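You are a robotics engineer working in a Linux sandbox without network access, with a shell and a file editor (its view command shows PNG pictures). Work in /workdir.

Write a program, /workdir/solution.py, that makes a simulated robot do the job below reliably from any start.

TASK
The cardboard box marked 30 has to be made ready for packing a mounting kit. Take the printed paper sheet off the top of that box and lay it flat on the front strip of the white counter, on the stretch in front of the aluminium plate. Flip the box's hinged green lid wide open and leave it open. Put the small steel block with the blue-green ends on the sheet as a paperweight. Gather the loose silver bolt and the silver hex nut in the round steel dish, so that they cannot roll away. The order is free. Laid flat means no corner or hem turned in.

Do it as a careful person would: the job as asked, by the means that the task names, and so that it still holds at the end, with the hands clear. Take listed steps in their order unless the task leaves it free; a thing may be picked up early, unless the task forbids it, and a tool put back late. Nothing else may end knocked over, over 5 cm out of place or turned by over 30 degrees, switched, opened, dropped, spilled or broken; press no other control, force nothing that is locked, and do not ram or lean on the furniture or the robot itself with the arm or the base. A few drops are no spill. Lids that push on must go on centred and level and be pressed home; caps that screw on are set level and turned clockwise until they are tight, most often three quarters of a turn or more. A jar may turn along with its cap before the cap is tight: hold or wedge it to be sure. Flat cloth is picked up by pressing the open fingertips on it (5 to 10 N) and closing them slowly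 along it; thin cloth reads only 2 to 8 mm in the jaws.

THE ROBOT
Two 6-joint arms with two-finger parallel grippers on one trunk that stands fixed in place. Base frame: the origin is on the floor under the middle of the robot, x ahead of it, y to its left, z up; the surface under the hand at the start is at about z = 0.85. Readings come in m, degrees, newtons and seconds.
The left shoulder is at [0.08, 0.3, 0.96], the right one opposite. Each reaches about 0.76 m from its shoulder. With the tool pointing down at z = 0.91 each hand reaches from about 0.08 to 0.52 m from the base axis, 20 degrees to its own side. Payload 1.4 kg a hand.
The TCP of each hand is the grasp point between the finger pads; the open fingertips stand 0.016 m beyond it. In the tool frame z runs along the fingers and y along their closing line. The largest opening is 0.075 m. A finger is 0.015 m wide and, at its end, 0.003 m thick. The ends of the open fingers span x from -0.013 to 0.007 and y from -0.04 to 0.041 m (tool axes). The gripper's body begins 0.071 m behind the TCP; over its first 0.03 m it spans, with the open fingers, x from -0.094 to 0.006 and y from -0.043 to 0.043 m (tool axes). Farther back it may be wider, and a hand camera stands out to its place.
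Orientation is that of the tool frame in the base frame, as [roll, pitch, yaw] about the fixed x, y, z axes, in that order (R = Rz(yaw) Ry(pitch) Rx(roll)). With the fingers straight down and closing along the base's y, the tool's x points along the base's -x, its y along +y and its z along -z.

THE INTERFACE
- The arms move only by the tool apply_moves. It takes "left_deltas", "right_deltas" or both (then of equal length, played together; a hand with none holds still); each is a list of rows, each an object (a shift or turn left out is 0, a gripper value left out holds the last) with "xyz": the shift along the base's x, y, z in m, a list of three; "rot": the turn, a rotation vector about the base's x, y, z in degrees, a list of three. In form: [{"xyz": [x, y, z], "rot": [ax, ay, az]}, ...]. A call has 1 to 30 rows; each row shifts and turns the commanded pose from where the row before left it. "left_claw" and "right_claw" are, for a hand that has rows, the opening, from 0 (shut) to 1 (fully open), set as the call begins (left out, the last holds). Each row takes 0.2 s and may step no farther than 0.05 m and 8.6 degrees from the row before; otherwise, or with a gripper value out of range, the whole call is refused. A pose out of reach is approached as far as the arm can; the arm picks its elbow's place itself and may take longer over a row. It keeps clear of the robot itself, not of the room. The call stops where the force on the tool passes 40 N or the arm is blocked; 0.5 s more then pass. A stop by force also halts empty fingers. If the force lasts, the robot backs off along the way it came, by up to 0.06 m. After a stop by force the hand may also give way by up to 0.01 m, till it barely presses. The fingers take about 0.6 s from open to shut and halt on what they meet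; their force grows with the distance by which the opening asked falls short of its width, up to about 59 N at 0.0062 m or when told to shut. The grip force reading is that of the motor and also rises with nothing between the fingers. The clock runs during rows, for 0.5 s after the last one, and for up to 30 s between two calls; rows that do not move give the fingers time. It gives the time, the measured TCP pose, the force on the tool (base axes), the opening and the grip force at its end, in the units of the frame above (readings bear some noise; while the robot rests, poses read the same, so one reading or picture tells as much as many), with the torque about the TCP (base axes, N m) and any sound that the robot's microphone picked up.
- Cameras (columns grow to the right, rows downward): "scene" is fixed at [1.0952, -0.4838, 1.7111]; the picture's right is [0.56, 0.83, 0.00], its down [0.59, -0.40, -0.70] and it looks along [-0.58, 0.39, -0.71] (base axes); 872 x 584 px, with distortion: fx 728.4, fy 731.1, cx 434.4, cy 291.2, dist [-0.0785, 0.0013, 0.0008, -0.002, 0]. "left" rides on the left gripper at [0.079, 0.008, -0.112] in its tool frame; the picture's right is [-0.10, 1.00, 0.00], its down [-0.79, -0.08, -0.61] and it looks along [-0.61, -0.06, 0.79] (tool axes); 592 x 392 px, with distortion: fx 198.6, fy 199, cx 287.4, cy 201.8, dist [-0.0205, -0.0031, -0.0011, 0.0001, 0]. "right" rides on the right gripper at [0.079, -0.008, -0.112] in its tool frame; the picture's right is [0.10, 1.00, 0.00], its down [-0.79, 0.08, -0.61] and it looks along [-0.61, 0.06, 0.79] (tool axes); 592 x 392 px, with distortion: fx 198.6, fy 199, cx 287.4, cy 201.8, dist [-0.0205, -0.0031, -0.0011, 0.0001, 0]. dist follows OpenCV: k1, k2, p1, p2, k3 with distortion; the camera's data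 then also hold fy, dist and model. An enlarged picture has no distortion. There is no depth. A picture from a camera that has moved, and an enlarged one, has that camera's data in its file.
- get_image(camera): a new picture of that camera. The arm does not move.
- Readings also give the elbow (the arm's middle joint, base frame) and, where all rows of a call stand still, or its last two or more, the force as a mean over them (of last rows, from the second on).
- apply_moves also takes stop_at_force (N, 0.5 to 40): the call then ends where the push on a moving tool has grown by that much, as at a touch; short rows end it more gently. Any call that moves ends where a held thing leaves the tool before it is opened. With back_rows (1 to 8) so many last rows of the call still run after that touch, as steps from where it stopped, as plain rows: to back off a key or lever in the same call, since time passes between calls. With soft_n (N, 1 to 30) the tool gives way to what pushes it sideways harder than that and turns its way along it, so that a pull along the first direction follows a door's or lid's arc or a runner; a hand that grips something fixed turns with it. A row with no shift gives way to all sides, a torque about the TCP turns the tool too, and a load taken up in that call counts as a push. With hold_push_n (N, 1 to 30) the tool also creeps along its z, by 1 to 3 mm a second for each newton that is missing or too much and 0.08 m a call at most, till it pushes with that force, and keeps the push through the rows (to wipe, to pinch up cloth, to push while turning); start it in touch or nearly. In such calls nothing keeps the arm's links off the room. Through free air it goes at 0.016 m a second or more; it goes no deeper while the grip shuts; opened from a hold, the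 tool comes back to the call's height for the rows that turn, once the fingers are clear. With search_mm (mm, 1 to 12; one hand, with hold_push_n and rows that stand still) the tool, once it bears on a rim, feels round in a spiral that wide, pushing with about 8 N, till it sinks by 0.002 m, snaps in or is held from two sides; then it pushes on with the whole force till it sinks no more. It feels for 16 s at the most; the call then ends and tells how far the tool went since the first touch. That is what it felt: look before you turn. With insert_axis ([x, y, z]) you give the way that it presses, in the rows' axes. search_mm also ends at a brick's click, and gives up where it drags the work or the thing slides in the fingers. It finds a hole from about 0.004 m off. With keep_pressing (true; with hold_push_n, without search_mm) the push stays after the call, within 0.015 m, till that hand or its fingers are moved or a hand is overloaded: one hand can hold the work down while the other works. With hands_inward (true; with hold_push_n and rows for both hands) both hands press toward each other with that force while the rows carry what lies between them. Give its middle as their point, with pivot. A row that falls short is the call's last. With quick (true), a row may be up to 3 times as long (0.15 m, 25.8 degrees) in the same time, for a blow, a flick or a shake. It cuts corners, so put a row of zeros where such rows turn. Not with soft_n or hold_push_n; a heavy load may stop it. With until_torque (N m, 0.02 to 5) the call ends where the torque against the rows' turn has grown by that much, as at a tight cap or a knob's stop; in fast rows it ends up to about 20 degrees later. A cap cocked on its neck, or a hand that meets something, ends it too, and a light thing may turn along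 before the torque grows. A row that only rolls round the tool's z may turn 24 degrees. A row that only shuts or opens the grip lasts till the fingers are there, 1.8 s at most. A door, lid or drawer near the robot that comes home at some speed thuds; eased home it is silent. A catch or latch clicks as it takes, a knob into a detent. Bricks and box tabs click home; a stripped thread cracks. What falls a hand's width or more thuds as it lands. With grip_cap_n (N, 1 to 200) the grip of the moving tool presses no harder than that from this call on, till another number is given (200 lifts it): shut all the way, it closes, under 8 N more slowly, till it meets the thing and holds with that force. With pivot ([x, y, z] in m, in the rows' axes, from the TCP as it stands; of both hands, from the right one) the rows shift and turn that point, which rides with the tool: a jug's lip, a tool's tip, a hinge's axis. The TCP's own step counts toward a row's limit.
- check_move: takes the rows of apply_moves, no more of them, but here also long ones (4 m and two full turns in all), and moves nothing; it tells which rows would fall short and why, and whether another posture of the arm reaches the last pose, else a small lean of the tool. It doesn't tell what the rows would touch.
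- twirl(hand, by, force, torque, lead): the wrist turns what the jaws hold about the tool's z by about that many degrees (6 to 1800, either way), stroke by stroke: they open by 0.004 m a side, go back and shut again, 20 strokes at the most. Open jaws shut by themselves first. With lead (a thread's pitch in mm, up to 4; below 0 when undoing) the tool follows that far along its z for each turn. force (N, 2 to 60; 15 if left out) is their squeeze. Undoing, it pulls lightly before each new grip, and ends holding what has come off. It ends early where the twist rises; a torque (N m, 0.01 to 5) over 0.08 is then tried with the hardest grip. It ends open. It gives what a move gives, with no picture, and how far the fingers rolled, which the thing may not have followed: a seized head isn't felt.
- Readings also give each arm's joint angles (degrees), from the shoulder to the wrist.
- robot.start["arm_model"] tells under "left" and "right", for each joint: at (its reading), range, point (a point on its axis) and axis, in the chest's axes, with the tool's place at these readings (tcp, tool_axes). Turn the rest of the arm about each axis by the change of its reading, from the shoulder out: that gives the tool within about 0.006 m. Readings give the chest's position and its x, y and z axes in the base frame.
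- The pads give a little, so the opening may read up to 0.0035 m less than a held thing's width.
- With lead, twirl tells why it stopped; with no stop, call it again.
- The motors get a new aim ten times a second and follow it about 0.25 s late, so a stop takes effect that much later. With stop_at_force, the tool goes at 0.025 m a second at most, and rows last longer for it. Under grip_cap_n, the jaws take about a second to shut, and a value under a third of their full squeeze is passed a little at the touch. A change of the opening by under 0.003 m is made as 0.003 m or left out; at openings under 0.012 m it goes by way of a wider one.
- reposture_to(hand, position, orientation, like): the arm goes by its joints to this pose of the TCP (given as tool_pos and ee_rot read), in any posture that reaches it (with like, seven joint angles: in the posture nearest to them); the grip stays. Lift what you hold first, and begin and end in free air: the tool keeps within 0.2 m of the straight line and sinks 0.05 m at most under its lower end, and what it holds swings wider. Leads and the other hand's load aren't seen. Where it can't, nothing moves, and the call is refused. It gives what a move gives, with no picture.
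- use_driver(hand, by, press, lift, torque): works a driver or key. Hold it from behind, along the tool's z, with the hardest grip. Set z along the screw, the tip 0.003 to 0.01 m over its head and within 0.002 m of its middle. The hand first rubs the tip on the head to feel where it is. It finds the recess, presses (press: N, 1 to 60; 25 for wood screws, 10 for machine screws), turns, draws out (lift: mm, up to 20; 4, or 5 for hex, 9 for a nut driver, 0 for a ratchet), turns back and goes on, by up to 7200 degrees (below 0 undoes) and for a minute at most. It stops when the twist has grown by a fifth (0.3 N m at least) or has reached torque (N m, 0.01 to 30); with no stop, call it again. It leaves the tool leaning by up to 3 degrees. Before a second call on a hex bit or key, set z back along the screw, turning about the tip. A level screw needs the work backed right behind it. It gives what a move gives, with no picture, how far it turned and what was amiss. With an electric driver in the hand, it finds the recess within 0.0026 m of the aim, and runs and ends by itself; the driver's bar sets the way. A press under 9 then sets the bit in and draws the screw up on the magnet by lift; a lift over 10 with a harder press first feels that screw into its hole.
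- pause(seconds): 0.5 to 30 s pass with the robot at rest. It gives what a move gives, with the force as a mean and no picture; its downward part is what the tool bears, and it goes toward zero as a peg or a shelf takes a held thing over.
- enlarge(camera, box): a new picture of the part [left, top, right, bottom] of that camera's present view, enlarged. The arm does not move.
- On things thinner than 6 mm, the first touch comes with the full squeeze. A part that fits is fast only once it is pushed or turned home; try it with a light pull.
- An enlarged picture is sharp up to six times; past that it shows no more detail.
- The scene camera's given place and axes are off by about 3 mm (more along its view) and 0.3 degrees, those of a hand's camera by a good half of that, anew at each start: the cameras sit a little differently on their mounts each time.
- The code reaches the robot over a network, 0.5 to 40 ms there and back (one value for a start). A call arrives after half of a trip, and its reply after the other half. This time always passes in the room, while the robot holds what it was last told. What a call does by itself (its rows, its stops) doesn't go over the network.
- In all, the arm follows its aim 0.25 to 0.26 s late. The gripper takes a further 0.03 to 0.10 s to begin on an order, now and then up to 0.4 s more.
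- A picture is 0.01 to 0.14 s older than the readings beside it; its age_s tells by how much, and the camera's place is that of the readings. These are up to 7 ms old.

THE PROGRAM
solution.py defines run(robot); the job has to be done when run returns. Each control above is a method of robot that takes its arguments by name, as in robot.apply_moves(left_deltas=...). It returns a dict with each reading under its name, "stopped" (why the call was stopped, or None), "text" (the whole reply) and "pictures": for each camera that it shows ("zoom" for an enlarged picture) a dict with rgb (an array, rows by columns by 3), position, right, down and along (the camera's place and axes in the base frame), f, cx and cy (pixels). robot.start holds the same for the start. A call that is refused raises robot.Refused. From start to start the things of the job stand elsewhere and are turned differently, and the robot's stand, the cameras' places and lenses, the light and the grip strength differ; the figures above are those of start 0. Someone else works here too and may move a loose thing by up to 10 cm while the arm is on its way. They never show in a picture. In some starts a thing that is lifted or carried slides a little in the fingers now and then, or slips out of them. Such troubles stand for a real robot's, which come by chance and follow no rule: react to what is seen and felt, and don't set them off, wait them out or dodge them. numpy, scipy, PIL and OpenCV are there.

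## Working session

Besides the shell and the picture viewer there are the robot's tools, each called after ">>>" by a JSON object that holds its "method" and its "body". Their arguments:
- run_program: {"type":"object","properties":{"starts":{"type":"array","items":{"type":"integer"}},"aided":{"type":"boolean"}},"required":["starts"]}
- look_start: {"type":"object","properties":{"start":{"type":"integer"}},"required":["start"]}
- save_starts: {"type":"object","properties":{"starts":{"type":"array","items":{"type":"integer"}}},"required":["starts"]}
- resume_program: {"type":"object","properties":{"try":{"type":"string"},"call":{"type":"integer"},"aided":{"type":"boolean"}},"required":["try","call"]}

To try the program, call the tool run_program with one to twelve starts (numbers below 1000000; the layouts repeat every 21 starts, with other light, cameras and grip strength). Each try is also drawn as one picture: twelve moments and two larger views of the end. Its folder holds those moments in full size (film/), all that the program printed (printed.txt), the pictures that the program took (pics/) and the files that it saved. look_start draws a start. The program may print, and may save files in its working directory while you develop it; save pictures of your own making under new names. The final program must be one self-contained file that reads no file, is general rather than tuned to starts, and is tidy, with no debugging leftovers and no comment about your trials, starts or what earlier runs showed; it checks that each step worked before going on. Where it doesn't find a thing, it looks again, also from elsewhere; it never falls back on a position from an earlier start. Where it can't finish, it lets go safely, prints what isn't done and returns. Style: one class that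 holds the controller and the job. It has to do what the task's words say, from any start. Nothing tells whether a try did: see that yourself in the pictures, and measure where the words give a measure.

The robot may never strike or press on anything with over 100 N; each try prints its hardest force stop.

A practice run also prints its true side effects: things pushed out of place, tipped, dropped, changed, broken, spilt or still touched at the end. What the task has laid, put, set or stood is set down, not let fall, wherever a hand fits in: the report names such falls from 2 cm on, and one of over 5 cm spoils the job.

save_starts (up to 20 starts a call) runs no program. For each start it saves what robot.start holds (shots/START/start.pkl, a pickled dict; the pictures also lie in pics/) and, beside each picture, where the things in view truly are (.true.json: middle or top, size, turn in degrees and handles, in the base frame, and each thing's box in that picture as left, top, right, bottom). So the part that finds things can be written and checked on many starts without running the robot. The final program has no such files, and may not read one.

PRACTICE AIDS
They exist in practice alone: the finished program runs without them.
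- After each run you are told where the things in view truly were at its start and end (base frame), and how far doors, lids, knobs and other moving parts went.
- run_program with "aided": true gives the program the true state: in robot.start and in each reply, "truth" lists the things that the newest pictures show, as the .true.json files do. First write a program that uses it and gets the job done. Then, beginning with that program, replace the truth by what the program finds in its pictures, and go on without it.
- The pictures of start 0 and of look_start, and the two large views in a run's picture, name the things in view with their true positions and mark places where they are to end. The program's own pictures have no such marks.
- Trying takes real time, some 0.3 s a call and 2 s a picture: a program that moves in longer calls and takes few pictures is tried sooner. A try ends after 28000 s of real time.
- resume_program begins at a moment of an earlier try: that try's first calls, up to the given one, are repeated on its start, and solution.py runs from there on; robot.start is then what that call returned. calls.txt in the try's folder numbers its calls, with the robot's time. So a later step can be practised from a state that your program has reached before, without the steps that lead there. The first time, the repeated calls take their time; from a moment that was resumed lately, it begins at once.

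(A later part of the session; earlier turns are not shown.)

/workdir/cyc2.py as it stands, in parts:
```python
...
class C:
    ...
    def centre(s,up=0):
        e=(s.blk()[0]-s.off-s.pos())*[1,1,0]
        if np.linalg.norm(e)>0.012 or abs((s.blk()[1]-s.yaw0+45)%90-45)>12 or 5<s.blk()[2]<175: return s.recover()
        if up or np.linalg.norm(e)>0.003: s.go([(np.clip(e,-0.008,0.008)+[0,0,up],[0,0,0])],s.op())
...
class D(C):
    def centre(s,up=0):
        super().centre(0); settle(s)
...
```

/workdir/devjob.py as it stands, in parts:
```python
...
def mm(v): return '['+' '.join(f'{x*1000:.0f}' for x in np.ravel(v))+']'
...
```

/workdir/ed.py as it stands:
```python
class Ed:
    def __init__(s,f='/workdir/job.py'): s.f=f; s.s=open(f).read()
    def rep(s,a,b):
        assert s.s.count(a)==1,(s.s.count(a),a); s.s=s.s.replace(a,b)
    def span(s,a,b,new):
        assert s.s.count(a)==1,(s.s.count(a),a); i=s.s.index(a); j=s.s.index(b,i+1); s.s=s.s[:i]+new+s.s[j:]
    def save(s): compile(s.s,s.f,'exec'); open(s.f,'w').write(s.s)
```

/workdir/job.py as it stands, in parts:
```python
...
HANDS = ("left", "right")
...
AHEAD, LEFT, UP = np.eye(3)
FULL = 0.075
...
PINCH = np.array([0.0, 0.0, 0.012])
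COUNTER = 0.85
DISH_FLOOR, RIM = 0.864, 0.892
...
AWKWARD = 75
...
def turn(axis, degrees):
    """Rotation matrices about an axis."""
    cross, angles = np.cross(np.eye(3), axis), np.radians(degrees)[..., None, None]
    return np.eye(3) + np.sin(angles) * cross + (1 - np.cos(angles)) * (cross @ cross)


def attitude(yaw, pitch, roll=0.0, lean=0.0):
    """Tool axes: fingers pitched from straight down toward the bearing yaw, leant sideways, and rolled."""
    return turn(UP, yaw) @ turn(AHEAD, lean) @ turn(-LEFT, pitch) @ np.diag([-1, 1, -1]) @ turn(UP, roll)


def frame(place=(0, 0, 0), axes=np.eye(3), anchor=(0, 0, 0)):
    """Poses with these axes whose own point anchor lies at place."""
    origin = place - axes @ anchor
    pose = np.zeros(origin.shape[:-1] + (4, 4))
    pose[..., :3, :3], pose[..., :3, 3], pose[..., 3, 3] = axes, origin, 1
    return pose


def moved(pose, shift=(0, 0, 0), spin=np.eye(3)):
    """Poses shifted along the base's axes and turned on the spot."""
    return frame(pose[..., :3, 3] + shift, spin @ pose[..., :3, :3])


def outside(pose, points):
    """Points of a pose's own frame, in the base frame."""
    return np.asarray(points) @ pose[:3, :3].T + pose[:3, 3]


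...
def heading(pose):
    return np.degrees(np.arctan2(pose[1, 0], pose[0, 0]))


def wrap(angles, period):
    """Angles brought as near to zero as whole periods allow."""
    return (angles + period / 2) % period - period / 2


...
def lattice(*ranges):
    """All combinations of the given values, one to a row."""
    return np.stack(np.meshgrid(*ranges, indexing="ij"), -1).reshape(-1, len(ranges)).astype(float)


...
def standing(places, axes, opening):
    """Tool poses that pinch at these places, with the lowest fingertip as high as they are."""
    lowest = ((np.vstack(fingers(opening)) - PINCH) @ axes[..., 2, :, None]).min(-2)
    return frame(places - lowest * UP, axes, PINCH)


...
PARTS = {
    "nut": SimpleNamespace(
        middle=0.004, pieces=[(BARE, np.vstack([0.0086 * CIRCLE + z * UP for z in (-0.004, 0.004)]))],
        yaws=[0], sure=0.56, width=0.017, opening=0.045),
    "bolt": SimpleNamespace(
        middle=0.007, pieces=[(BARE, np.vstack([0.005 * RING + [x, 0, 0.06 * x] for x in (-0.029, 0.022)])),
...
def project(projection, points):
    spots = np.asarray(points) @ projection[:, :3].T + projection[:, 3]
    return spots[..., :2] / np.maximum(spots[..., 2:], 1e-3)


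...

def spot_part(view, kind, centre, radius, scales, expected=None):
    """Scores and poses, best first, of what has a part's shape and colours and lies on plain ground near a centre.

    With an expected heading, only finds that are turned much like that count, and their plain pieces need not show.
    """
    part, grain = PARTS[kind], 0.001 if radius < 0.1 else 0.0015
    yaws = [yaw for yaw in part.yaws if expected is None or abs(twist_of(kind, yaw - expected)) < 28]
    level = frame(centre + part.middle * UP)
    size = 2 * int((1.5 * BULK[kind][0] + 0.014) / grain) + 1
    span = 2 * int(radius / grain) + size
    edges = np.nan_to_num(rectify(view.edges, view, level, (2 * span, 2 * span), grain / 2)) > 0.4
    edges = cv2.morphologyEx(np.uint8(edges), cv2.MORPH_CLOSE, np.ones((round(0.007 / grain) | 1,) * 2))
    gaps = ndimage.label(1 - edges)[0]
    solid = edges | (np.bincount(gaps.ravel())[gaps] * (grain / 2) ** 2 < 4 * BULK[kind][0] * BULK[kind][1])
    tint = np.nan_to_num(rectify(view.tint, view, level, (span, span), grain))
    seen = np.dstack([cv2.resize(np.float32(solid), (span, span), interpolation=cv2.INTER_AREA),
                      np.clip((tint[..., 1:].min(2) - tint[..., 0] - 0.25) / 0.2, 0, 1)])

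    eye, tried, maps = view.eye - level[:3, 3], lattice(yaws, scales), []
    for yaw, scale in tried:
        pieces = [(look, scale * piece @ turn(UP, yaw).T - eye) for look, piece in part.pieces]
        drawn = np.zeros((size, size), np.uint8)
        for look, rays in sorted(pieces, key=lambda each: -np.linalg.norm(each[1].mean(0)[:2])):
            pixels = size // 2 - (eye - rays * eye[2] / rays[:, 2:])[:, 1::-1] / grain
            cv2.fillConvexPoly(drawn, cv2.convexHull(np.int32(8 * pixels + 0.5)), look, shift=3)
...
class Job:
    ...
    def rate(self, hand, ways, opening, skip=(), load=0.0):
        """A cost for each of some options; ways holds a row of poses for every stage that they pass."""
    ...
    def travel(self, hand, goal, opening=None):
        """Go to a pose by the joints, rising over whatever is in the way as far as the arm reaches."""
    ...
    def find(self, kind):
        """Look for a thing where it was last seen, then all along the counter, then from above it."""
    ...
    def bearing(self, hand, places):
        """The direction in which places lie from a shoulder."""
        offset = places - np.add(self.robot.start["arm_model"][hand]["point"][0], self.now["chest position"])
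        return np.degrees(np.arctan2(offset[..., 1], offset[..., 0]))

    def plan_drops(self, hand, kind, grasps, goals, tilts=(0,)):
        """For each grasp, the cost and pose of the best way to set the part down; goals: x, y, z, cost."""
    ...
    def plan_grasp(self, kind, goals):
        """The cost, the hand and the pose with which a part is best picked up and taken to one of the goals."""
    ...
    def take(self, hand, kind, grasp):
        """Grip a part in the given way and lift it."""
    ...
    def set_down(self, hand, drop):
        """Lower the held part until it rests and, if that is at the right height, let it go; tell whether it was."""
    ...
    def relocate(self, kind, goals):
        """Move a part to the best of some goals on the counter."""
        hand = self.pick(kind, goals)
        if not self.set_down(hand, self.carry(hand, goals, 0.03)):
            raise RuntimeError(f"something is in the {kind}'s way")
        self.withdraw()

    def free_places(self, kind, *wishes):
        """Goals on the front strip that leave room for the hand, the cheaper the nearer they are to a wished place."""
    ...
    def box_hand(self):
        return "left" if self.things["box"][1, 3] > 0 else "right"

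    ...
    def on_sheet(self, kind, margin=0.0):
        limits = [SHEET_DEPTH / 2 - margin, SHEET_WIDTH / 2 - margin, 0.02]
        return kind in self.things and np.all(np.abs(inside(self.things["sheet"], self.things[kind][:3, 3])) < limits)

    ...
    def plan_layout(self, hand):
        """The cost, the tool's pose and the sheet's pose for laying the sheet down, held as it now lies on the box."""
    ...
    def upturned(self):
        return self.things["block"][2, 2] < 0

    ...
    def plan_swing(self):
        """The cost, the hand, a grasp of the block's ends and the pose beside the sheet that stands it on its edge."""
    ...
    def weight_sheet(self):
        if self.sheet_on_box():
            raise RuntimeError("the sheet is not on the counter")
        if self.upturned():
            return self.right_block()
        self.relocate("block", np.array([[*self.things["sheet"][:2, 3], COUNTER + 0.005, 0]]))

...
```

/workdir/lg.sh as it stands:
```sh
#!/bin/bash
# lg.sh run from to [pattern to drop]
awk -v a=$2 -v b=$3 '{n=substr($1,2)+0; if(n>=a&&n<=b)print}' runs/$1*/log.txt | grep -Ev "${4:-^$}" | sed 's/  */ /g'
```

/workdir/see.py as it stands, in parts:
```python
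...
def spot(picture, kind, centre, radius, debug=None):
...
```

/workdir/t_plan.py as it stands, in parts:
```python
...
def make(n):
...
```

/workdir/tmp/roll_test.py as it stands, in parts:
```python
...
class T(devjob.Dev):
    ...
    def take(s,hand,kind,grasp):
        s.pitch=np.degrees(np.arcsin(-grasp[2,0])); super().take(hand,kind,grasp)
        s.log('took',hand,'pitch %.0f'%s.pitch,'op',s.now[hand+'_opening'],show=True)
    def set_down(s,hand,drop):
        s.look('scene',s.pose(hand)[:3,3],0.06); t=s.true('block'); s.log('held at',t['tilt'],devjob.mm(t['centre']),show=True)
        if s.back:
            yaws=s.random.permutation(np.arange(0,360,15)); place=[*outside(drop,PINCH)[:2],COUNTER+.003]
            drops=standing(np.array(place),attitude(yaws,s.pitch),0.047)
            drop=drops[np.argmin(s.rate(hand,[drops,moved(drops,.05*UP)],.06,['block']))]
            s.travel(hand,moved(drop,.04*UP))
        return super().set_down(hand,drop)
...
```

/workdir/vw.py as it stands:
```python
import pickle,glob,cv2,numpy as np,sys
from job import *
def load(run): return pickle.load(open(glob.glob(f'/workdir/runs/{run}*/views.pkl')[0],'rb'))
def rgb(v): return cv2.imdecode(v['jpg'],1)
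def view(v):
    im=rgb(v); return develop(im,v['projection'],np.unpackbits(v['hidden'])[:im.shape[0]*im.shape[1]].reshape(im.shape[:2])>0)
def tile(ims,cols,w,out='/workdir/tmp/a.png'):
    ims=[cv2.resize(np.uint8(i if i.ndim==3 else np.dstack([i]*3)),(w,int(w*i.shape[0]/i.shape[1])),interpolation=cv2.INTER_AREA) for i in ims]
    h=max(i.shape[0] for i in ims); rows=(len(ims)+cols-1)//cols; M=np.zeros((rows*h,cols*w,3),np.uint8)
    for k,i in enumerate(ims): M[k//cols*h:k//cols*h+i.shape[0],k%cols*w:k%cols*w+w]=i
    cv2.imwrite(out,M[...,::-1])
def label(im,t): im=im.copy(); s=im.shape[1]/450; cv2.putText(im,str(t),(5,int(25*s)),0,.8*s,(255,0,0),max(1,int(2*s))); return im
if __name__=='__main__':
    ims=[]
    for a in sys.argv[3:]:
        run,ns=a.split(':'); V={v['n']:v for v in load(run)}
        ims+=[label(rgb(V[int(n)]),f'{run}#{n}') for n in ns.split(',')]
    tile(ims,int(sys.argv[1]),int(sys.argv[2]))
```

View /workdir/tmp/a.png

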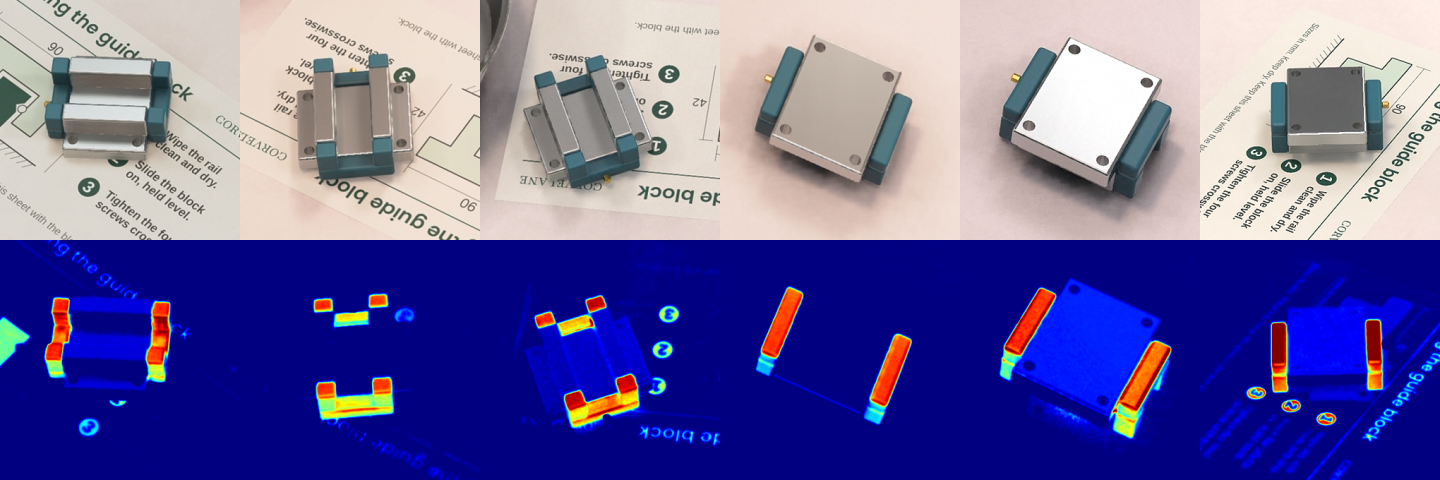

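```bash
cd /workdir && grep -h "Starting" runs/059_start157/log.txt | cut -c1-200; cat > t_ramp.py <<'E'
import glob,pickle,sys,numpy as np,vw,job,inspect,re
from job import *
src=inspect.getsource(job.spot_part)
def variant(a,b):
    d=dict(vars(job)); exec(src.replace('- 0.25) / 0.2',f'- {a}) / {b}'),d); return d['spot_part']
F=[variant(.25,.2),variant(.18,.18),variant(.14,.16)]
rows=[]; rng=np.random.default_rng(int(sys.argv[1]))
D=sorted(glob.glob('runs/0[4-7]*/views.pkl'))[int(sys.argv[1])::2]
for d in D:
    try: V=pickle.load(open(d,'rb'))
    except Exception: continue
    for v in V:
        k=v.get('kind')
        if k not in PARTS or not v['truth'].get(k): continue
        t=v['truth'][k]; up=k=='block' and t.get('tilt',0)>20
        if rng.random()>(1 if up else .45 if k=='block' else .12): continue
        view=vw.view(v); c=np.array([*v['centre'][:2],v['centre'][2]]); hand=v['camera']!='scene'
        if hand and v['search']>0.1 and not up: continue
        o=[]
        for f in F:
            fs=f(view,k,c,v['search'],[0.86,0.93,1,1.08,1.16] if hand else [1],None if not hand or v['search']>.1 or k not in v['things'] else heading(v['things'][k]))
            near=[np.linalg.norm(p[:2,3]-t['centre'][:2])<(0.035 if hand else .02) for s,p in fs]
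            o+=[max([s for (s,p),n in zip(fs,near) if n],default=np.nan),max([s for (s,p),n in zip(fs,near) if not n],default=0.2)]
        rows.append((d.split('/')[1],v['n'],k+'^'*up,hand,o))
pickle.dump(rows,open(f'tmp/ramp{sys.argv[1]}.pkl','wb'))
E
(OMP_NUM_THREADS=1 timeout 560 python3 t_ramp.py 0 & OMP_NUM_THREADS=1 timeout 560 python3 t_ramp.py 1; wait); python3 - <<'E'
import pickle,numpy as np
R=pickle.load(open('/workdir/tmp/ramp0.pkl','rb'))+pickle.load(open('/workdir/tmp/ramp1.pkl','rb'))
for k in ('nut','bolt','block','block^'):
  for h in (False,True):
    a=np.array([r[4] for r in R if r[2]==k and r[3]==h])
    if len(a): print(k,'hand' if h else 'scene',len(a),*['| true '+str(np.round(np.nanpercentile(a[:,2*i],[2,10,50]),2))+' false '+str(np.round(np.percentile(a[:,2*i+1],[90,98,100]),2)) for i in range(3)])
E
```

```text
#27 Starting a step afresh: the right hand was stopped (stopped in row 2 (right hand): the force on the tool passed its limit at 40 N (the readings are from after the stop); the commanded pose is now 
nut scene 30 | true [0.67 0.73 0.92] false [0.51 0.56 0.61] | true [0.67 0.73 0.92] false [0.51 0.56 0.61] | true [0.67 0.73 0.92] false [0.5  0.56 0.61]
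nut hand 16 | true [0.59 0.7  0.9 ] false [0.49 0.58 0.59] | true [0.57 0.6  0.89] false [0.48 0.57 0.59] | true [0.46 0.6  0.88] false [0.43 0.55 0.59]
bolt scene 26 | true [0.55 0.68 0.87] false [0.64 0.72 0.74] | true [0.55 0.68 0.87] false [0.64 0.72 0.74] | true [0.55 0.68 0.87] false [0.62 0.72 0.74]
bolt hand 29 | true [0.48 0.6  0.87] false [0.48 0.5  0.5 ] | true [0.44 0.51 0.87] false [0.48 0.5  0.5 ] | true [0.34 0.46 0.85] false [0.48 0.5  0.5 ]
block scene 164 | true [0.38 0.52 0.62] false [0.22 0.27 0.33] | true [0.53 0.6  0.72] false [0.23 0.3  0.43] | true [0.51 0.63 0.77] false [0.24 0.32 0.49]
block hand 62 | true [0.43 0.6  0.74] false [0.2  0.5  0.59] | true [0.57 0.68 0.81] false [0.2  0.5  0.61] | true [0.66 0.72 0.84] false [0.22 0.51 0.59]
block^ scene 65 | true [0.26 0.32 0.4 ] false [0.25 0.32 0.34] | true [0.39 0.43 0.54] false [0.26 0.35 0.39] | true [0.47 0.49 0.6 ] false [0.28 0.37 0.41]
block^ hand 68 | true [0.33 0.4  0.47] false [0.26 0.28 0.29] | true [0.34 0.47 0.61] false [0.26 0.33 0.36] | true [0.34 0.48 0.67] false [0.27 0.39 0.43]
```

```bash
cd /workdir && cat > tmp/e5.py <<'E'
from ed import Ed
e=Ed()
e.rep('''np.clip((tint[..., 1:].min(2) - tint[..., 0] - 0.25) / 0.2, 0, 1)])''','''np.clip((tint[..., 1:].min(2) - tint[..., 0] - part.hue) / 0.2, 0, 1)])''')
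e.rep('''# ground; the yaws in which it looks different; the score at which a find is sure; the width at which it is gripped,
# and the opening of the fingers round it.''','''# ground; the tint from which it counts as blue-green; the yaws in which it looks different; the score at which a find
# is sure; the width at which it is gripped, and the opening of the fingers round it.''')
e.rep("yaws=[0], sure=0.56","hue=0.25, yaws=[0], sure=0.56")
e.rep("yaws=range(0, 360, 5), sure=0.54","hue=0.25, yaws=range(0, 360, 5), sure=0.54")
e.rep("yaws=range(0, 180, 4), sure=0.46","hue=0.14, yaws=range(0, 180, 4), sure=0.5")
e.rep('''            self.travel(hand, frame([min(centre[0], 0.5), centre[1], 0.98], attitude(self.bearing(hand, centre), 30)))
''','''            lookout = frame([min(centre[0], 0.5), centre[1], 0.98], attitude(self.bearing(hand, centre), 30))
            with suppress(RuntimeError):
                self.travel(hand, lookout)
''')
e.save()
E
PYTHONPATH=. python3 tmp/e5.py
```

```text
(no output)
```

>>> {"method": "resume_program", "body": {"try": "059_start157", "call": 253, "aided": true}}

```text
start 157: the program ran to its end; ended at 766 s after 359 calls; force stops 0; side effects: none; picture: runs/074_start157/film.png
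truly, at the start (base frame, m): printed paper sheet middle [0.695, 0.145, 0.918], its own corners [[0.641, 0.228, 0.918], [0.642, 0.063, 0.92], [0.749, 0.063, 0.918], [0.748, 0.228, 0.919]], 100% lying open; counter front strip top [0.455, 0.17, 0.85], turned -90.0 degrees; white cardboard box lid middle [0.691, 0.145, 0.916], turned to -0.0 degrees (shut 0.0, open 165.0); small sample block middle [0.531, 0.505, 0.859], turned -89.0 degrees; bolt middle [0.59, -0.051, 0.859], turned -47.0 degrees; parts dish top [0.407, -0.05, 0.864], turned -70.0 degrees; nut middle [0.497, 0.126, 0.854], turned -106.0 degrees; steel parts dish middle [0.407, -0.05, 0.871], turned -70.0 degrees; grey laptop network plug middle [0.645, -0.427, 0.862], turned 1.0 degrees; grey laptop ctrl key middle [0.672, -0.462, 0.873], slid to -0.0 (shut 0.0, open 0.002); dark laptop right key middle [0.721, 0.338, 0.868], slid to -0.0 (shut 0.0, open 0.002); dark laptop down key middle [0.72, 0.356, 0.868], slid to -0.0 (shut 0.0, open 0.002); dark laptop up key middle [0.72, 0.374, 0.868], slid to -0.0 (shut 0.0, open 0.002); grey laptop fn key middle [0.672, -0.482, 0.873], slid to -0.0 (shut 0.0, open 0.002); dark laptop left key middle [0.719, 0.392, 0.868], slid to -0.0 (shut 0.0, open 0.002); demo flyer middle [0.435, -0.63, 0.85], its own corners [[0.35, -0.727, 0.85], [0.498, -0.742, 0.85], [0.52, -0.533, 0.85], [0.372, -0.518, 0.85]], 100% lying open
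truly, at the end (base frame, m): printed paper sheet middle [0.493, 0.112, 0.85], its own corners [[0.408, 0.161, 0.85], [0.482, 0.014, 0.852], [0.578, 0.062, 0.85], [0.503, 0.209, 0.851]], 100% lying open; counter front strip top [0.455, 0.17, 0.85], turned -90.0 degrees; white cardboard box lid middle [0.819, 0.147, 0.935], turned to 165.0 degrees (shut 0.0, open 165.0); small sample block middle [0.504, 0.101, 0.86], turned -10.0 degrees; bolt middle [0.428, -0.034, 0.873], turned -38.0 degrees; parts dish top [0.407, -0.05, 0.864], turned -70.0 degrees; nut middle [0.385, -0.053, 0.868], turned -134.0 degrees; demo flyer middle [0.435, -0.63, 0.85], its own corners [[0.35, -0.727, 0.85], [0.498, -0.742, 0.85], [0.52, -0.533, 0.85], [0.372, -0.518, 0.85]], 100% lying open; steel parts dish middle [0.407, -0.05, 0.871], turned -70.0 degrees; grey laptop network plug middle [0.645, -0.427, 0.862], turned 1.0 degrees; grey laptop ctrl key middle [0.672, -0.462, 0.873], slid to -0.0 (shut 0.0, open 0.002)
truly, parts that move: white cardboard box lid turns from 0 (shut) to 165 (open) degrees: -0 at the start, -0 to 165 on the way, 165 at the end; grey laptop ctrl key slides from 0 (shut) to 2 (open) mm: -0 at the start, -0 to -0 on the way, -0 at the end; dark laptop right key slides from 0 (shut) to 2 (open) mm: -0 at the start, -0 to -0 on the way, -0 at the end; dark laptop down key slides from 0 (shut) to 2 (open) mm: -0 at the start, -0 to -0 on the way, -0 at the end; dark laptop up key slides from 0 (shut) to 2 (open) mm: -0 at the start, -0 to -0 on the way, -0 at the end; grey laptop fn key slides from 0 (shut) to 2 (open) mm: -0 at the start, -0 to -0 on the way, -0 at the end; dark laptop left key slides from 0 (shut) to 2 (open) mm: -0 at the start, -0 to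 -0 on the way, -0 at the end; dark laptop end key slides from 0 (shut) to 2 (open) mm: -0 at the start, -0 to -0 on the way, -0 at the end
#11 seen upturned True true 180 [496 100 860]
#36 trouble the block is not between the fingers
#45 seen upturned True true 180 [501 100 860]
#70 trouble the block is not between the fingers
#79 seen upturned True true 180 [506 100 860]
#104 trouble the block is not between the fingers
#113 seen upturned True true 180 [511 100 860]
#138 trouble the block is not between the fingers
#147 seen upturned True true 180 [515 101 860]
#174 took left pitch 42 op 0.0493
#177 held at 94 [465 251 883]
#198 seen upturned True true 180 [475 241 859]
#240 took left pitch 42 op 0.0493
#244 held at 97 [470 256 894]
#266 seen upturned True true 180 [491 260 859]
#299 took left pitch 42 op 0.049
#301 held at 92 [464 246 883]
#318 seen upturned False true 0 [469 270 859]
#335 took left pitch 20 op 0.0462
#337 held at 0 [492 109 886]
#358 seen upturned False true 0 [504 101 860]
```

```bash
cd /workdir; ./lg.sh 074 11 36 | cut -c1-125; grep -E "glimpse (left|right)" runs/074*/log.txt | cut -c1-120 | tail -22; python3 - <<'E'
import vw
V=vw.load('074'); h=[v for v in V if v['camera']!='scene']
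S=h[:3]+[v for v in V if v['n'] in (177,244,301)]
vw.tile([vw.label(vw.rgb(v),v['n']) for v in S],3,480)
E
```

```text
#11 glimpse scene block 0.03 0.58 [496 96 851] 36 | true ('[496 100 860]', -146.0)
#11 seen upturned True true 180 [496 100 860]
#12 travel l aim [485 111 936] at 482.8 113.7 934.2 rot [0.1 0.5 0.4] op 75.1 F [-4 1 -1]
#13 straddle l aim [485 111 905] at 486.8 111.2 908.9 rot [-0.3 -0.7 0.3] op 75.1 F [6 0 1]
#14 glimpse left block 0.04 0.73 [488 110 851] 32 | true ('[496 100 860]', -146.0)
#15 straddle l aim [477 125 874] at 477.7 123.4 879.5 rot [-0.2 -1. 0.2] op 75.1 F [0 0 2]
#16 touch l aim [477 125 870] at 477.8 123.4 874.4 rot [-0.1 -0.8 0.2] op 75.1 F [ 0 -1 2]
#17 touch l aim [477 125 866] at 478.7 123.3 870.1 rot [-0.2 -0.9 0.1] op 75.1 F [0 0 2]
#18 touch l aim [477 125 862] at 479.2 123.8 866.7 rot [-0.1 -0.9 0.2] op 75.1 F [ 0 -1 2]
#19 touch l aim [477 125 858] at 478.2 124.0 862.4 rot [-0.1 -0.8 0.2] op 75.1 F [-4 1 3]
#20 touch l aim [477 125 854] at 480.6 122.5 862.4 rot [-0.7 -1.5 -0. ] op 75.1 F [ 1 -1 5]
#21 touch l aim [477 125 850] at 481.9 120.9 861.9 rot [-1.4 -1.6 -0.4] op 75.1 F [-2 1 5]
#22 glimpse left block 0.03 0.60 [494 113 851] 32 | true ('[499 100 860]', -143.0)
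#23 straddle l aim [482 121 913] at 479.7 120.3 904.1 rot [ 0.2 0.6 -0.2] op 75.1 F [-1 0 -2]
#24 straddle l aim [479 132 874] at 478.7 128.7 877.9 rot [-0.4 -0.6 -0.5] op 75.1 F [ 0 -1 1]
#25 touch l aim [479 132 870] at 479.0 129.4 875.3 rot [-0.4 -0.8 -0.5] op 75.1 F [ 0 -1 3]
#26 touch l aim [479 132 866] at 479.4 129.1 871.1 rot [-0.4 -0.6 -0.5] op 75.1 F [ 0 -1 2]
#27 touch l aim [479 132 862] at 478.5 129.5 867.7 rot [-0.5 -0.7 -0.5] op 75.1 F [0 0 2]
#28 touch l aim [479 132 858] at 480.4 128.7 866.8 rot [-0.7 -1.1 -0.7] op 75.1 F [ 0 -1 4]
#29 touch l aim [479 132 854] at 482.6 127.4 866.6 rot [-1.1 -1.6 -0.6] op 75.1 F [-1 0 4]
#30 glimpse left block 0.03 0.58 [496 112 851] 32 | true ('[501 100 860]', -142.0)
#31 take l aim [483 127 871] at 482.1 126.2 866.8 rot [-0.2 -0. -0.3] op 75.1 F [ 0 0 -1]
#32 take l aim [483 128 875] at 480.6 126.2 867.2 rot [-0.1 0.4 -0.3] op 75.1 F [ 5 -1 -3]
#33 take l aim [485 129 879] at 479.6 128.1 868.3 rot [ 0. 0.8 -0.2] op 75.1 F [ 0 -1 -4]
#34 grip l aim [485 129 879] at 479.8 128.2 868.6 rot [ 0.1 0.8 -0.2] op 57.1 F [ 0 0 -2]
#35 grip l aim [485 129 879] at 480.5 129.0 869.1 rot [ 0. 0.7 -0.1] op 0.0 F [ 1 -1 -3]
#36 take l aim [485 129 919] at 482.0 129.3 909.9 rot [ 0. 0.7 -0.1] op 0.0 F [-2 -1 -4]
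#36 trouble the block is not between the fingers
#56 glimpse left block 0.03 0.59 [496 114 851] 36 | true ('[503 100 860]', -140.0)
#64 glimpse left block 0.03 0.58 [498 113 851] 36 | true ('[506 100 860]', -138.0)
#82 glimpse left block 0.04 0.75 [496 110 851] 40 | true ('[506 100 860]', -139.0)
#90 glimpse left block 0.03 0.53 [501 114 851] 40 | true ('[509 100 860]', -135.0)
#98 glimpse left block 0.03 0.55 [503 115 851] 44 | true ('[511 100 860]', -132.0)
#116 glimpse left block 0.04 0.74 [499 110 851] 48 | true ('[511 100 860]', -133.0)
#124 glimpse left block 0.03 0.57 [506 111 851] 48 | true ('[513 100 860]', -129.0)
#132 glimpse left block 0.03 0.55 [508 111 851] 48 | true ('[515 101 860]', -127.0)
#150 glimpse left block 0.04 0.73 [502 109 851] 52 | true ('[515 101 860]', -127.0)
#159 glimpse left block 0.03 0.60 [518 104 851] 52 | true ('[516 101 860]', -124.0)
#168 glimpse left block 0.03 0.66 [518 104 851] 52 | true ('[518 101 860]', -121.0)
#202 glimpse left block 0.04 0.73 [474 229 850] 4 | true ('[475 241 859]', -178.0)
#209 glimpse left block 0.03 0.67 [474 252 850] 0 | true ('[475 241 859]', -178.0)
#217 glimpse left block 0.03 0.58 [476 244 850] 0 | true ('[475 241 859]', -178.0)
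#225 glimpse left block 0.03 0.58 [475 241 850] 0 | true ('[475 241 859]', -178.0)
#234 glimpse left block 0.03 0.64 [475 240 850] 0 | true ('[475 241 859]', -178.0)
#269 glimpse left block 0.04 0.79 [476 253 850] 120 | true ('[491 260 859]', -57.0)
#277 glimpse left block 0.03 0.61 [485 258 850] 120 | true ('[491 260 859]', -57.0)
#285 glimpse left block 0.03 0.58 [491 262 850] 120 | true ('[491 260 859]', -57.0)
#293 glimpse left block 0.03 0.64 [492 263 850] 120 | true ('[491 260 859]', -57.0)
#321 glimpse left block 0.04 0.83 [465 269 850] 8 | true ('[469 270 859]', 10.0)
#329 glimpse left block 0.03 0.79 [471 271 850] 8 | true ('[469 270 859]', 10.0)
```

View /workdir/tmp/a.png

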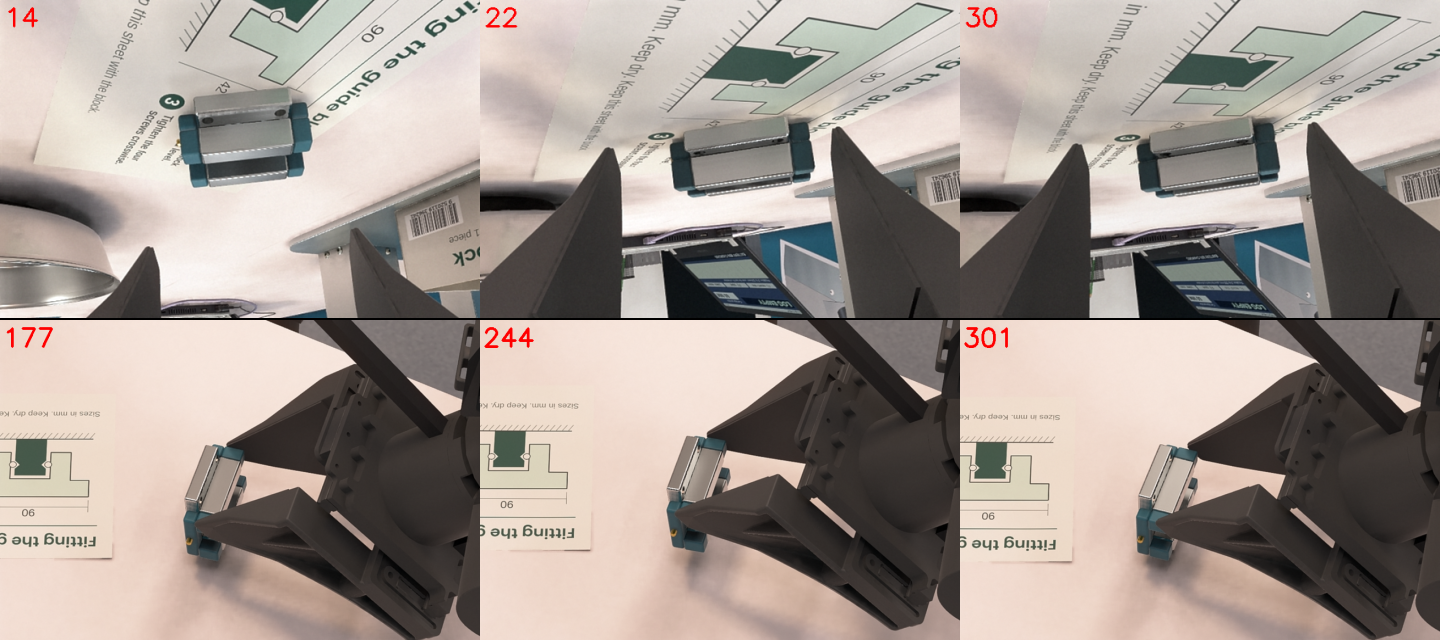

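```bash
cd /workdir && python3 - <<'E'
import vw,numpy as np,cv2
from job import *
ims=[]
for run,ns in (('074',(177,301,337)),('073',(259,331,379))):
    for v in vw.load(run):
        if v['n'] in ns:
            c=project(v['projection'],np.array(v['truth']['block']['centre'])); k=170
            ims.append(vw.label(cv2.warpAffine(vw.rgb(v),np.float32([[1,0,k-c[0]],[0,1,k-c[1]]])*1.4,(476,476),flags=cv2.INTER_CUBIC),v['n']))
vw.tile(ims,3,476)
E
```

```text
(no output)
```

View /workdir/tmp/a.png

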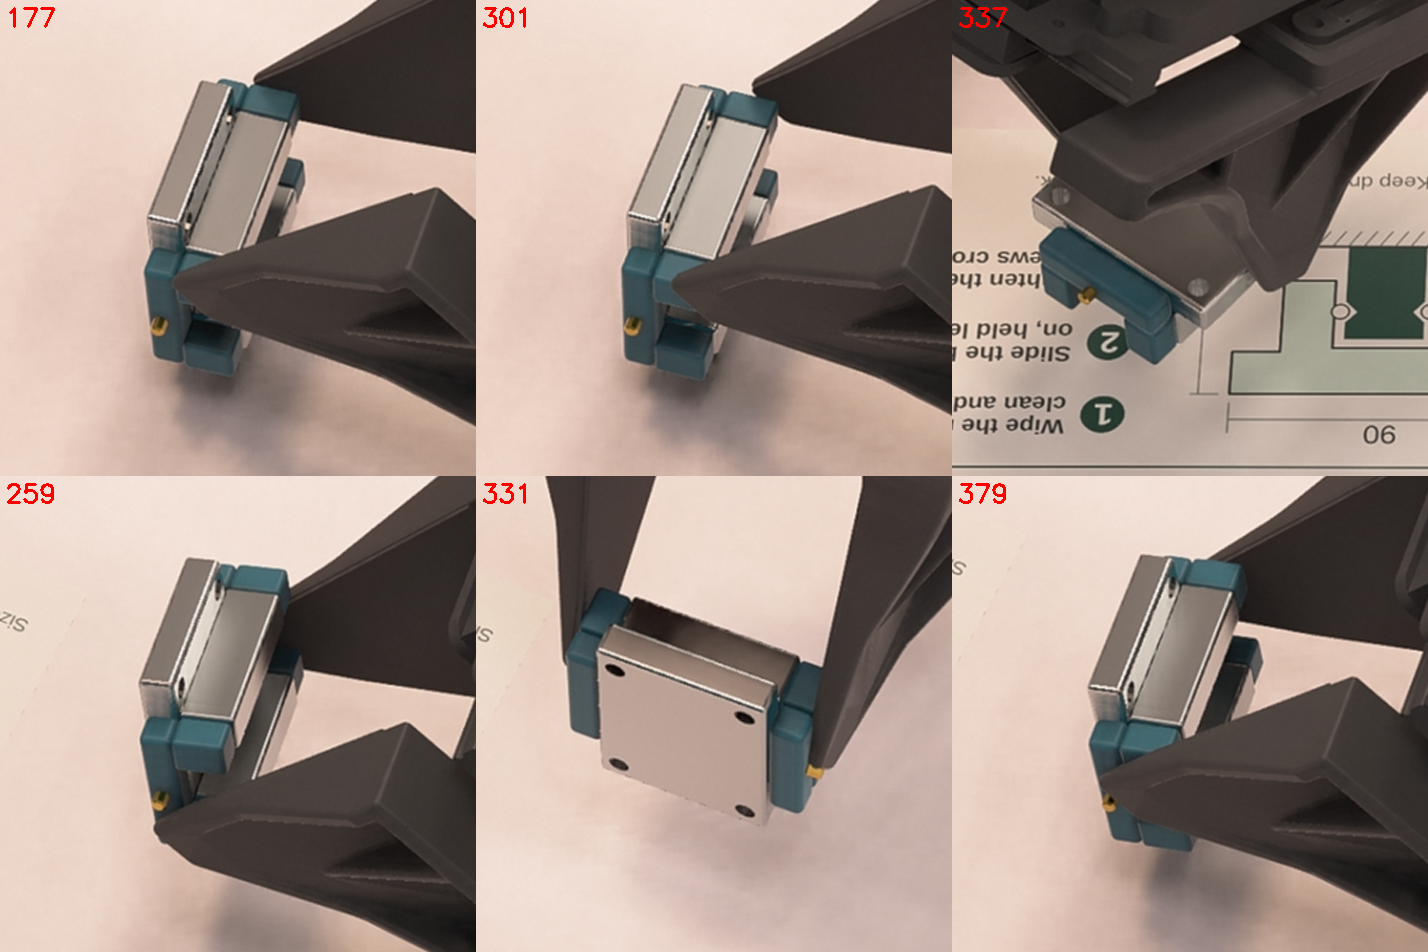

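```bash
cd /workdir && printf 'def run(robot):\n    robot.pause(seconds=0.5)\n' > solution.py
```

```text
(no output)
```

>>> {"method": "resume_program", "body": {"try": "059_start157", "call": 253}}

```text
start 157: the program ran to its end; ended at 325 s after 1 calls; force stops 0; side effects: sample small tipped; picture: runs/075_start157/film.png
truly, at the start (base frame, m): printed paper sheet middle [0.695, 0.145, 0.918], its own corners [[0.641, 0.228, 0.918], [0.642, 0.063, 0.92], [0.749, 0.063, 0.918], [0.748, 0.228, 0.919]], 100% lying open; counter front strip top [0.455, 0.17, 0.85], turned -90.0 degrees; white cardboard box lid middle [0.691, 0.145, 0.916], turned to -0.0 degrees (shut 0.0, open 165.0); small sample block middle [0.531, 0.505, 0.859], turned -89.0 degrees; bolt middle [0.59, -0.051, 0.859], turned -47.0 degrees; parts dish top [0.407, -0.05, 0.864], turned -70.0 degrees; nut middle [0.497, 0.126, 0.854], turned -106.0 degrees; steel parts dish middle [0.407, -0.05, 0.871], turned -70.0 degrees; grey laptop network plug middle [0.645, -0.427, 0.862], turned 1.0 degrees; grey laptop ctrl key middle [0.672, -0.462, 0.873], slid to -0.0 (shut 0.0, open 0.002); dark laptop right key middle [0.721, 0.338, 0.868], slid to -0.0 (shut 0.0, open 0.002); dark laptop down key middle [0.72, 0.356, 0.868], slid to -0.0 (shut 0.0, open 0.002); dark laptop up key middle [0.72, 0.374, 0.868], slid to -0.0 (shut 0.0, open 0.002); grey laptop fn key middle [0.672, -0.482, 0.873], slid to -0.0 (shut 0.0, open 0.002); dark laptop left key middle [0.719, 0.392, 0.868], slid to -0.0 (shut 0.0, open 0.002); demo flyer middle [0.435, -0.63, 0.85], its own corners [[0.35, -0.727, 0.85], [0.498, -0.742, 0.85], [0.52, -0.533, 0.85], [0.372, -0.518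, 0.85]], 100% lying open
truly, at the end (base frame, m): printed paper sheet middle [0.48, 0.122, 0.85], its own corners [[0.429, 0.206, 0.85], [0.424, 0.042, 0.852], [0.531, 0.038, 0.85], [0.536, 0.203, 0.851]], 100% lying open; counter front strip top [0.455, 0.17, 0.85], turned -90.0 degrees; white cardboard box lid middle [0.819, 0.147, 0.935], turned to 165.0 degrees (shut 0.0, open 165.0); small sample block middle [0.496, 0.1, 0.86], turned -146.0 degrees; bolt middle [0.428, -0.034, 0.873], turned -38.0 degrees; parts dish top [0.407, -0.05, 0.864], turned -70.0 degrees; nut middle [0.385, -0.053, 0.868], turned -134.0 degrees; demo flyer middle [0.435, -0.63, 0.85], its own corners [[0.35, -0.727, 0.85], [0.498, -0.742, 0.85], [0.52, -0.533, 0.85], [0.372, -0.518, 0.85]], 100% lying open; steel parts dish middle [0.407, -0.05, 0.871], turned -70.0 degrees; grey laptop network plug middle [0.645, -0.427, 0.862], turned 1.0 degrees; grey laptop ctrl key middle [0.672, -0.462, 0.873], slid to -0.0 (shut 0.0, open 0.002)
truly, parts that move: white cardboard box lid turns from 0 (shut) to 165 (open) degrees: -0 at the start, -0 to 165 on the way, 165 at the end; grey laptop ctrl key slides from 0 (shut) to 2 (open) mm: -0 at the start, -0 to -0 on the way, -0 at the end; dark laptop right key slides from 0 (shut) to 2 (open) mm: -0 at the start, -0 to -0 on the way, -0 at the end; dark laptop down key slides from 0 (shut) to 2 (open) mm: -0 at the start, -0 to -0 on the way, -0 at the end; dark laptop up key slides from 0 (shut) to 2 (open) mm: -0 at the start, -0 to -0 on the way, -0 at the end; grey laptop fn key slides from 0 (shut) to 2 (open) mm: -0 at the start, -0 to -0 on the way, -0 at the end; dark laptop left key slides from 0 (shut) to 2 (open) mm: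 -0 at the start, -0 to -0 on the way, -0 at the end
```

```bash
cd /workdir && cat > tmp/e6.py <<'E'
from ed import Ed
e=Ed()
e.span('''    def plan_swing(self):''','''    def weight_sheet(''','''    def plan_swing(self):
        """The cost, the hand, a grasp of the block's ends and the pose that stands it on its edge on the spot."""
        block, plans = self.things["block"], []
        axes = attitude(heading(block) + np.array([-90, 90]), -33)
        # The fingertips go for the nearer rail, which then is the upper one and keeps the hand off the counter.
        grasps = standing(block[:3, 3] - axes[:, :, 2] * [0.012, 0.012, 0], axes, FULL)
        drops = standing(block[:3, 3] + 0.028 * UP, attitude(np.arange(0, 360, 10), 55), FULL)
        for hand in HANDS:
            takes, sets = (self.rate(hand, [poses, moved(poses, 0.07 * UP)], FULL, ["block"]) for poses in (grasps, drops))
            sets += 0.1 * np.abs(wrap(np.arange(0, 360, 10) + 180 - heading(grasps[takes.argmin()]), 360))
            plans.append((takes.min() + sets.min(), hand, grasps[takes.argmin()], drops[sets.argmin()]))
        return min(plans, key=lambda plan: plan[0])

    def right_block(self):
        """Beside the sheet, swing the upturned block round its rails and let it tip from its edge on to its feet."""
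        if self.on_sheet("block", -0.03) or self.plan_swing()[0] > AWKWARD:
            asides = self.things["sheet"][:2, 3] + lattice([-0.02], [-0.19, 0.19])
            self.relocate("block", self.free_places("block", *asides))
            self.find("block")
        cost, hand, grasp, drop = self.plan_swing()
        if self.upturned() and cost < np.inf:
            self.take(hand, "block", grasp)
            self.travel(hand, moved(drop, 0.025 * UP))
            self.set_down(hand, drop)

''')
e.rep("SWINGS = ((42, -45, 0), (-33, 55, 0))\n","")
e.rep('''        swing = (turn(UP, self.bearing(hand, places) + twist) @ turn(-LEFT, tilt)
                 @ turn(UP, -self.bearing(hand, grasps[index, :3, 3])))
''','''        facing = self.bearing(hand, grasps[index, :3, 3])
        if kind == "block" and self.upturned():
            # It can be swung over once its rails point at the shoulder.
            facing += wrap(heading(self.things[kind]) - facing, 180)
        swing = turn(UP, self.bearing(hand, places) + twist) @ turn(-LEFT, tilt) @ turn(UP, -facing)
''')
e.save()
E
PYTHONPATH=. python3 tmp/e6.py; cat > t_pr.py <<'E'
from t_plan import *
rng=np.random.default_rng(0)
for n in (0,3,4,5,6,7,8,9,10,11,12,14,15,16,18,19):
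    j=make(n)
    for k in ('nut','bolt'): j.things[k]=frame([*j.things['dish'][:2,3],DISH_FLOOR])
    h=j.box_hand(); c,l,sh=j.plan_layout(h); j.things['sheet']=sh; out=f'{n} sheet{mm(sh[:2,3])} dish{mm(j.things["dish"][:2,3])}'; t0=time.time()
    for yaw in (0,60,120):
        j.things['block']=b=moved(sh,spin=turn(UP,yaw)@turn(AHEAD,180))
        goals=j.free_places('block',*(sh[:2,3]+lattice([-0.02],[-0.19,0.19])))
        c,h,g=j.plan_grasp('block',goals); d=j.plan_drops(h,'block',g[None],goals)[1][0]
        out+=f' | {c:.0f} {h[0]} {mm(d[:2,3])}'
        for err in (-12,0,12):
            j.things['block']=frame([*outside(d,PINCH)[:2],COUNTER],turn(UP,heading(b)+heading(d)-heading(g)+err)@turn(AHEAD,180))
            c,h,g2,e=j.plan_swing()
            out+=f' {c:.0f}{h[0]}'+(f'({wrap(heading(g2)+180,360):.0f}>{wrap(heading(e)+180,360):.0f})' if err==0 else '')
    print(out,f'{(time.time()-t0)/3:.1f}s')
E
python3 t_pr.py
```

```text
0 sheet[425 25] dish[351 -146] | 17 l [403 215] 3l 1l(-104>-90) 3l | 19 l [403 215] 3l 2l(76>60) 3l | 16 l [403 215] 3l 2l(76>60) 3l 0.3s
3 sheet[425 15] dish[355 -207] | 17 l [402 206] 3l 2l(-105>-90) 3l | 30 l [401 206] 3l 1l(75>60) 3l | 16 l [402 206] 3l 1l(75>60) 3l 0.3s
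4 sheet[475 125] dish[411 -57] | 11 l [453 315] 3l 2l(-88>-70) 2l | 8 l [455 315] 3l 2l(-88>-70) 2l | 12 l [453 315] 3l 1l(92>80) 2l 0.3s
5 sheet[485 165] dish[409 -150] | 11 l [463 355] 2l 1l(-82>-70) 3l | 8 l [465 355] 2l 1l(-82>-70) 3l | 12 l [463 355] 2l 2l(98>80) 3l 0.3s
6 sheet[455 55] dish[337 -105] | 17 l [432 245] 3l 2l(-98>-80) 2l | 33 l [435 242] 3l 1l(82>70) 2l | 16 l [432 245] 3l 1l(82>70) 2l 0.3s
7 sheet[425 15] dish[352 -192] | 17 l [402 206] 3l 2l(-105>-90) 3l | 31 l [401 206] 3l 1l(75>60) 3l | 16 l [402 206] 3l 1l(75>60) 3l 0.3s
8 sheet[475 -135] dish[420 -460] | 17 r [453 -295] 78r 6r(91>30) 7r | 18 r [453 -295] 78r 6r(91>30) 7r | 12 r [455 -295] 78r 6r(91>30) 7r 0.3s
9 sheet[475 -135] dish[463 -477] | 17 r [453 -295] 73r 4r(91>50) 5r | 18 r [453 -295] 73r 4r(91>50) 5r | 12 r [455 -295] 73r 4r(91>50) 5r 0.3s
10 sheet[475 125] dish[407 -50] | 11 l [453 315] 3l 2l(-88>-70) 2l | 8 l [455 315] 3l 2l(-88>-70) 2l | 12 l [453 315] 3l 1l(92>80) 2l 0.3s
11 sheet[475 115] dish[445 -226] | 14 l [453 305] 3l 2l(-89>-70) 2l | 14 l [454 305] 3l 2l(-89>-70) 2l | 15 l [453 305] 3l 1l(91>80) 2l 0.3s
12 sheet[475 65] dish[419 -280] | 21 l [451 255] 3l 2l(-96>-80) 3l | 36 l [455 258] 3l 2l(-96>-80) 3l | 22 l [451 255] 3l 1l(84>70) 3l 0.3s
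14 sheet[425 15] dish[467 -303] | 17 l [402 206] 3l 2l(-105>-90) 3l | 27 r [371 -177] 2r 3r(112>80) 4r | 16 l [402 206] 3l 1l(75>60) 3l 0.3s
15 sheet[425 15] dish[383 -310] | 17 l [402 206] 3l 2l(-105>-90) 3l | 27 r [401 -147] 85r 8r(114>30) 10r | 16 l [402 206] 3l 1l(75>60) 3l 0.3s
16 sheet[475 65] dish[458 -279] | 21 l [451 255] 3l 2l(-96>-80) 3l | 36 l [455 258] 3l 2l(-96>-80) 3l | 22 l [451 255] 3l 1l(84>70) 3l 0.3s
18 sheet[475 65] dish[425 -202] | 21 l [451 255] 3l 2l(-96>-80) 3l | 36 l [455 258] 3l 2l(-96>-80) 3l | 22 l [451 255] 3l 1l(84>70) 3l 0.3s
19 sheet[425 25] dish[453 -151] | 17 l [403 215] 3l 1l(-104>-90) 3l | 19 l [403 215] 3l 2l(76>60) 3l | 16 l [403 215] 3l 2l(76>60) 3l 0.3s
```

```bash
cd /workdir && python3 - <<'E'
s=open('tmp/roll_test.py').read()
s=s.replace("        if s.back:\n","        if s.back and s.pitch<-20:\n").replace("yaws=s.random.permutation(np.arange(0,360,15)); place=[*outside(drop,PINCH)[:2],COUNTER+.003]","yaws=s.yaw+s.random.permutation(np.arange(-15,16,5)); place=[*s.place[:2],COUNTER+.003]")
s=s.replace("super().take(hand,kind,grasp)","s.yaw=heading(grasp)+180; s.place=grasp[:3,3]; super().take(hand,kind,grasp)")
open('tmp/roll_test.py','w').write(s)
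E
cp tmp/roll_test.py solution.py
```

```text
(no output)
```

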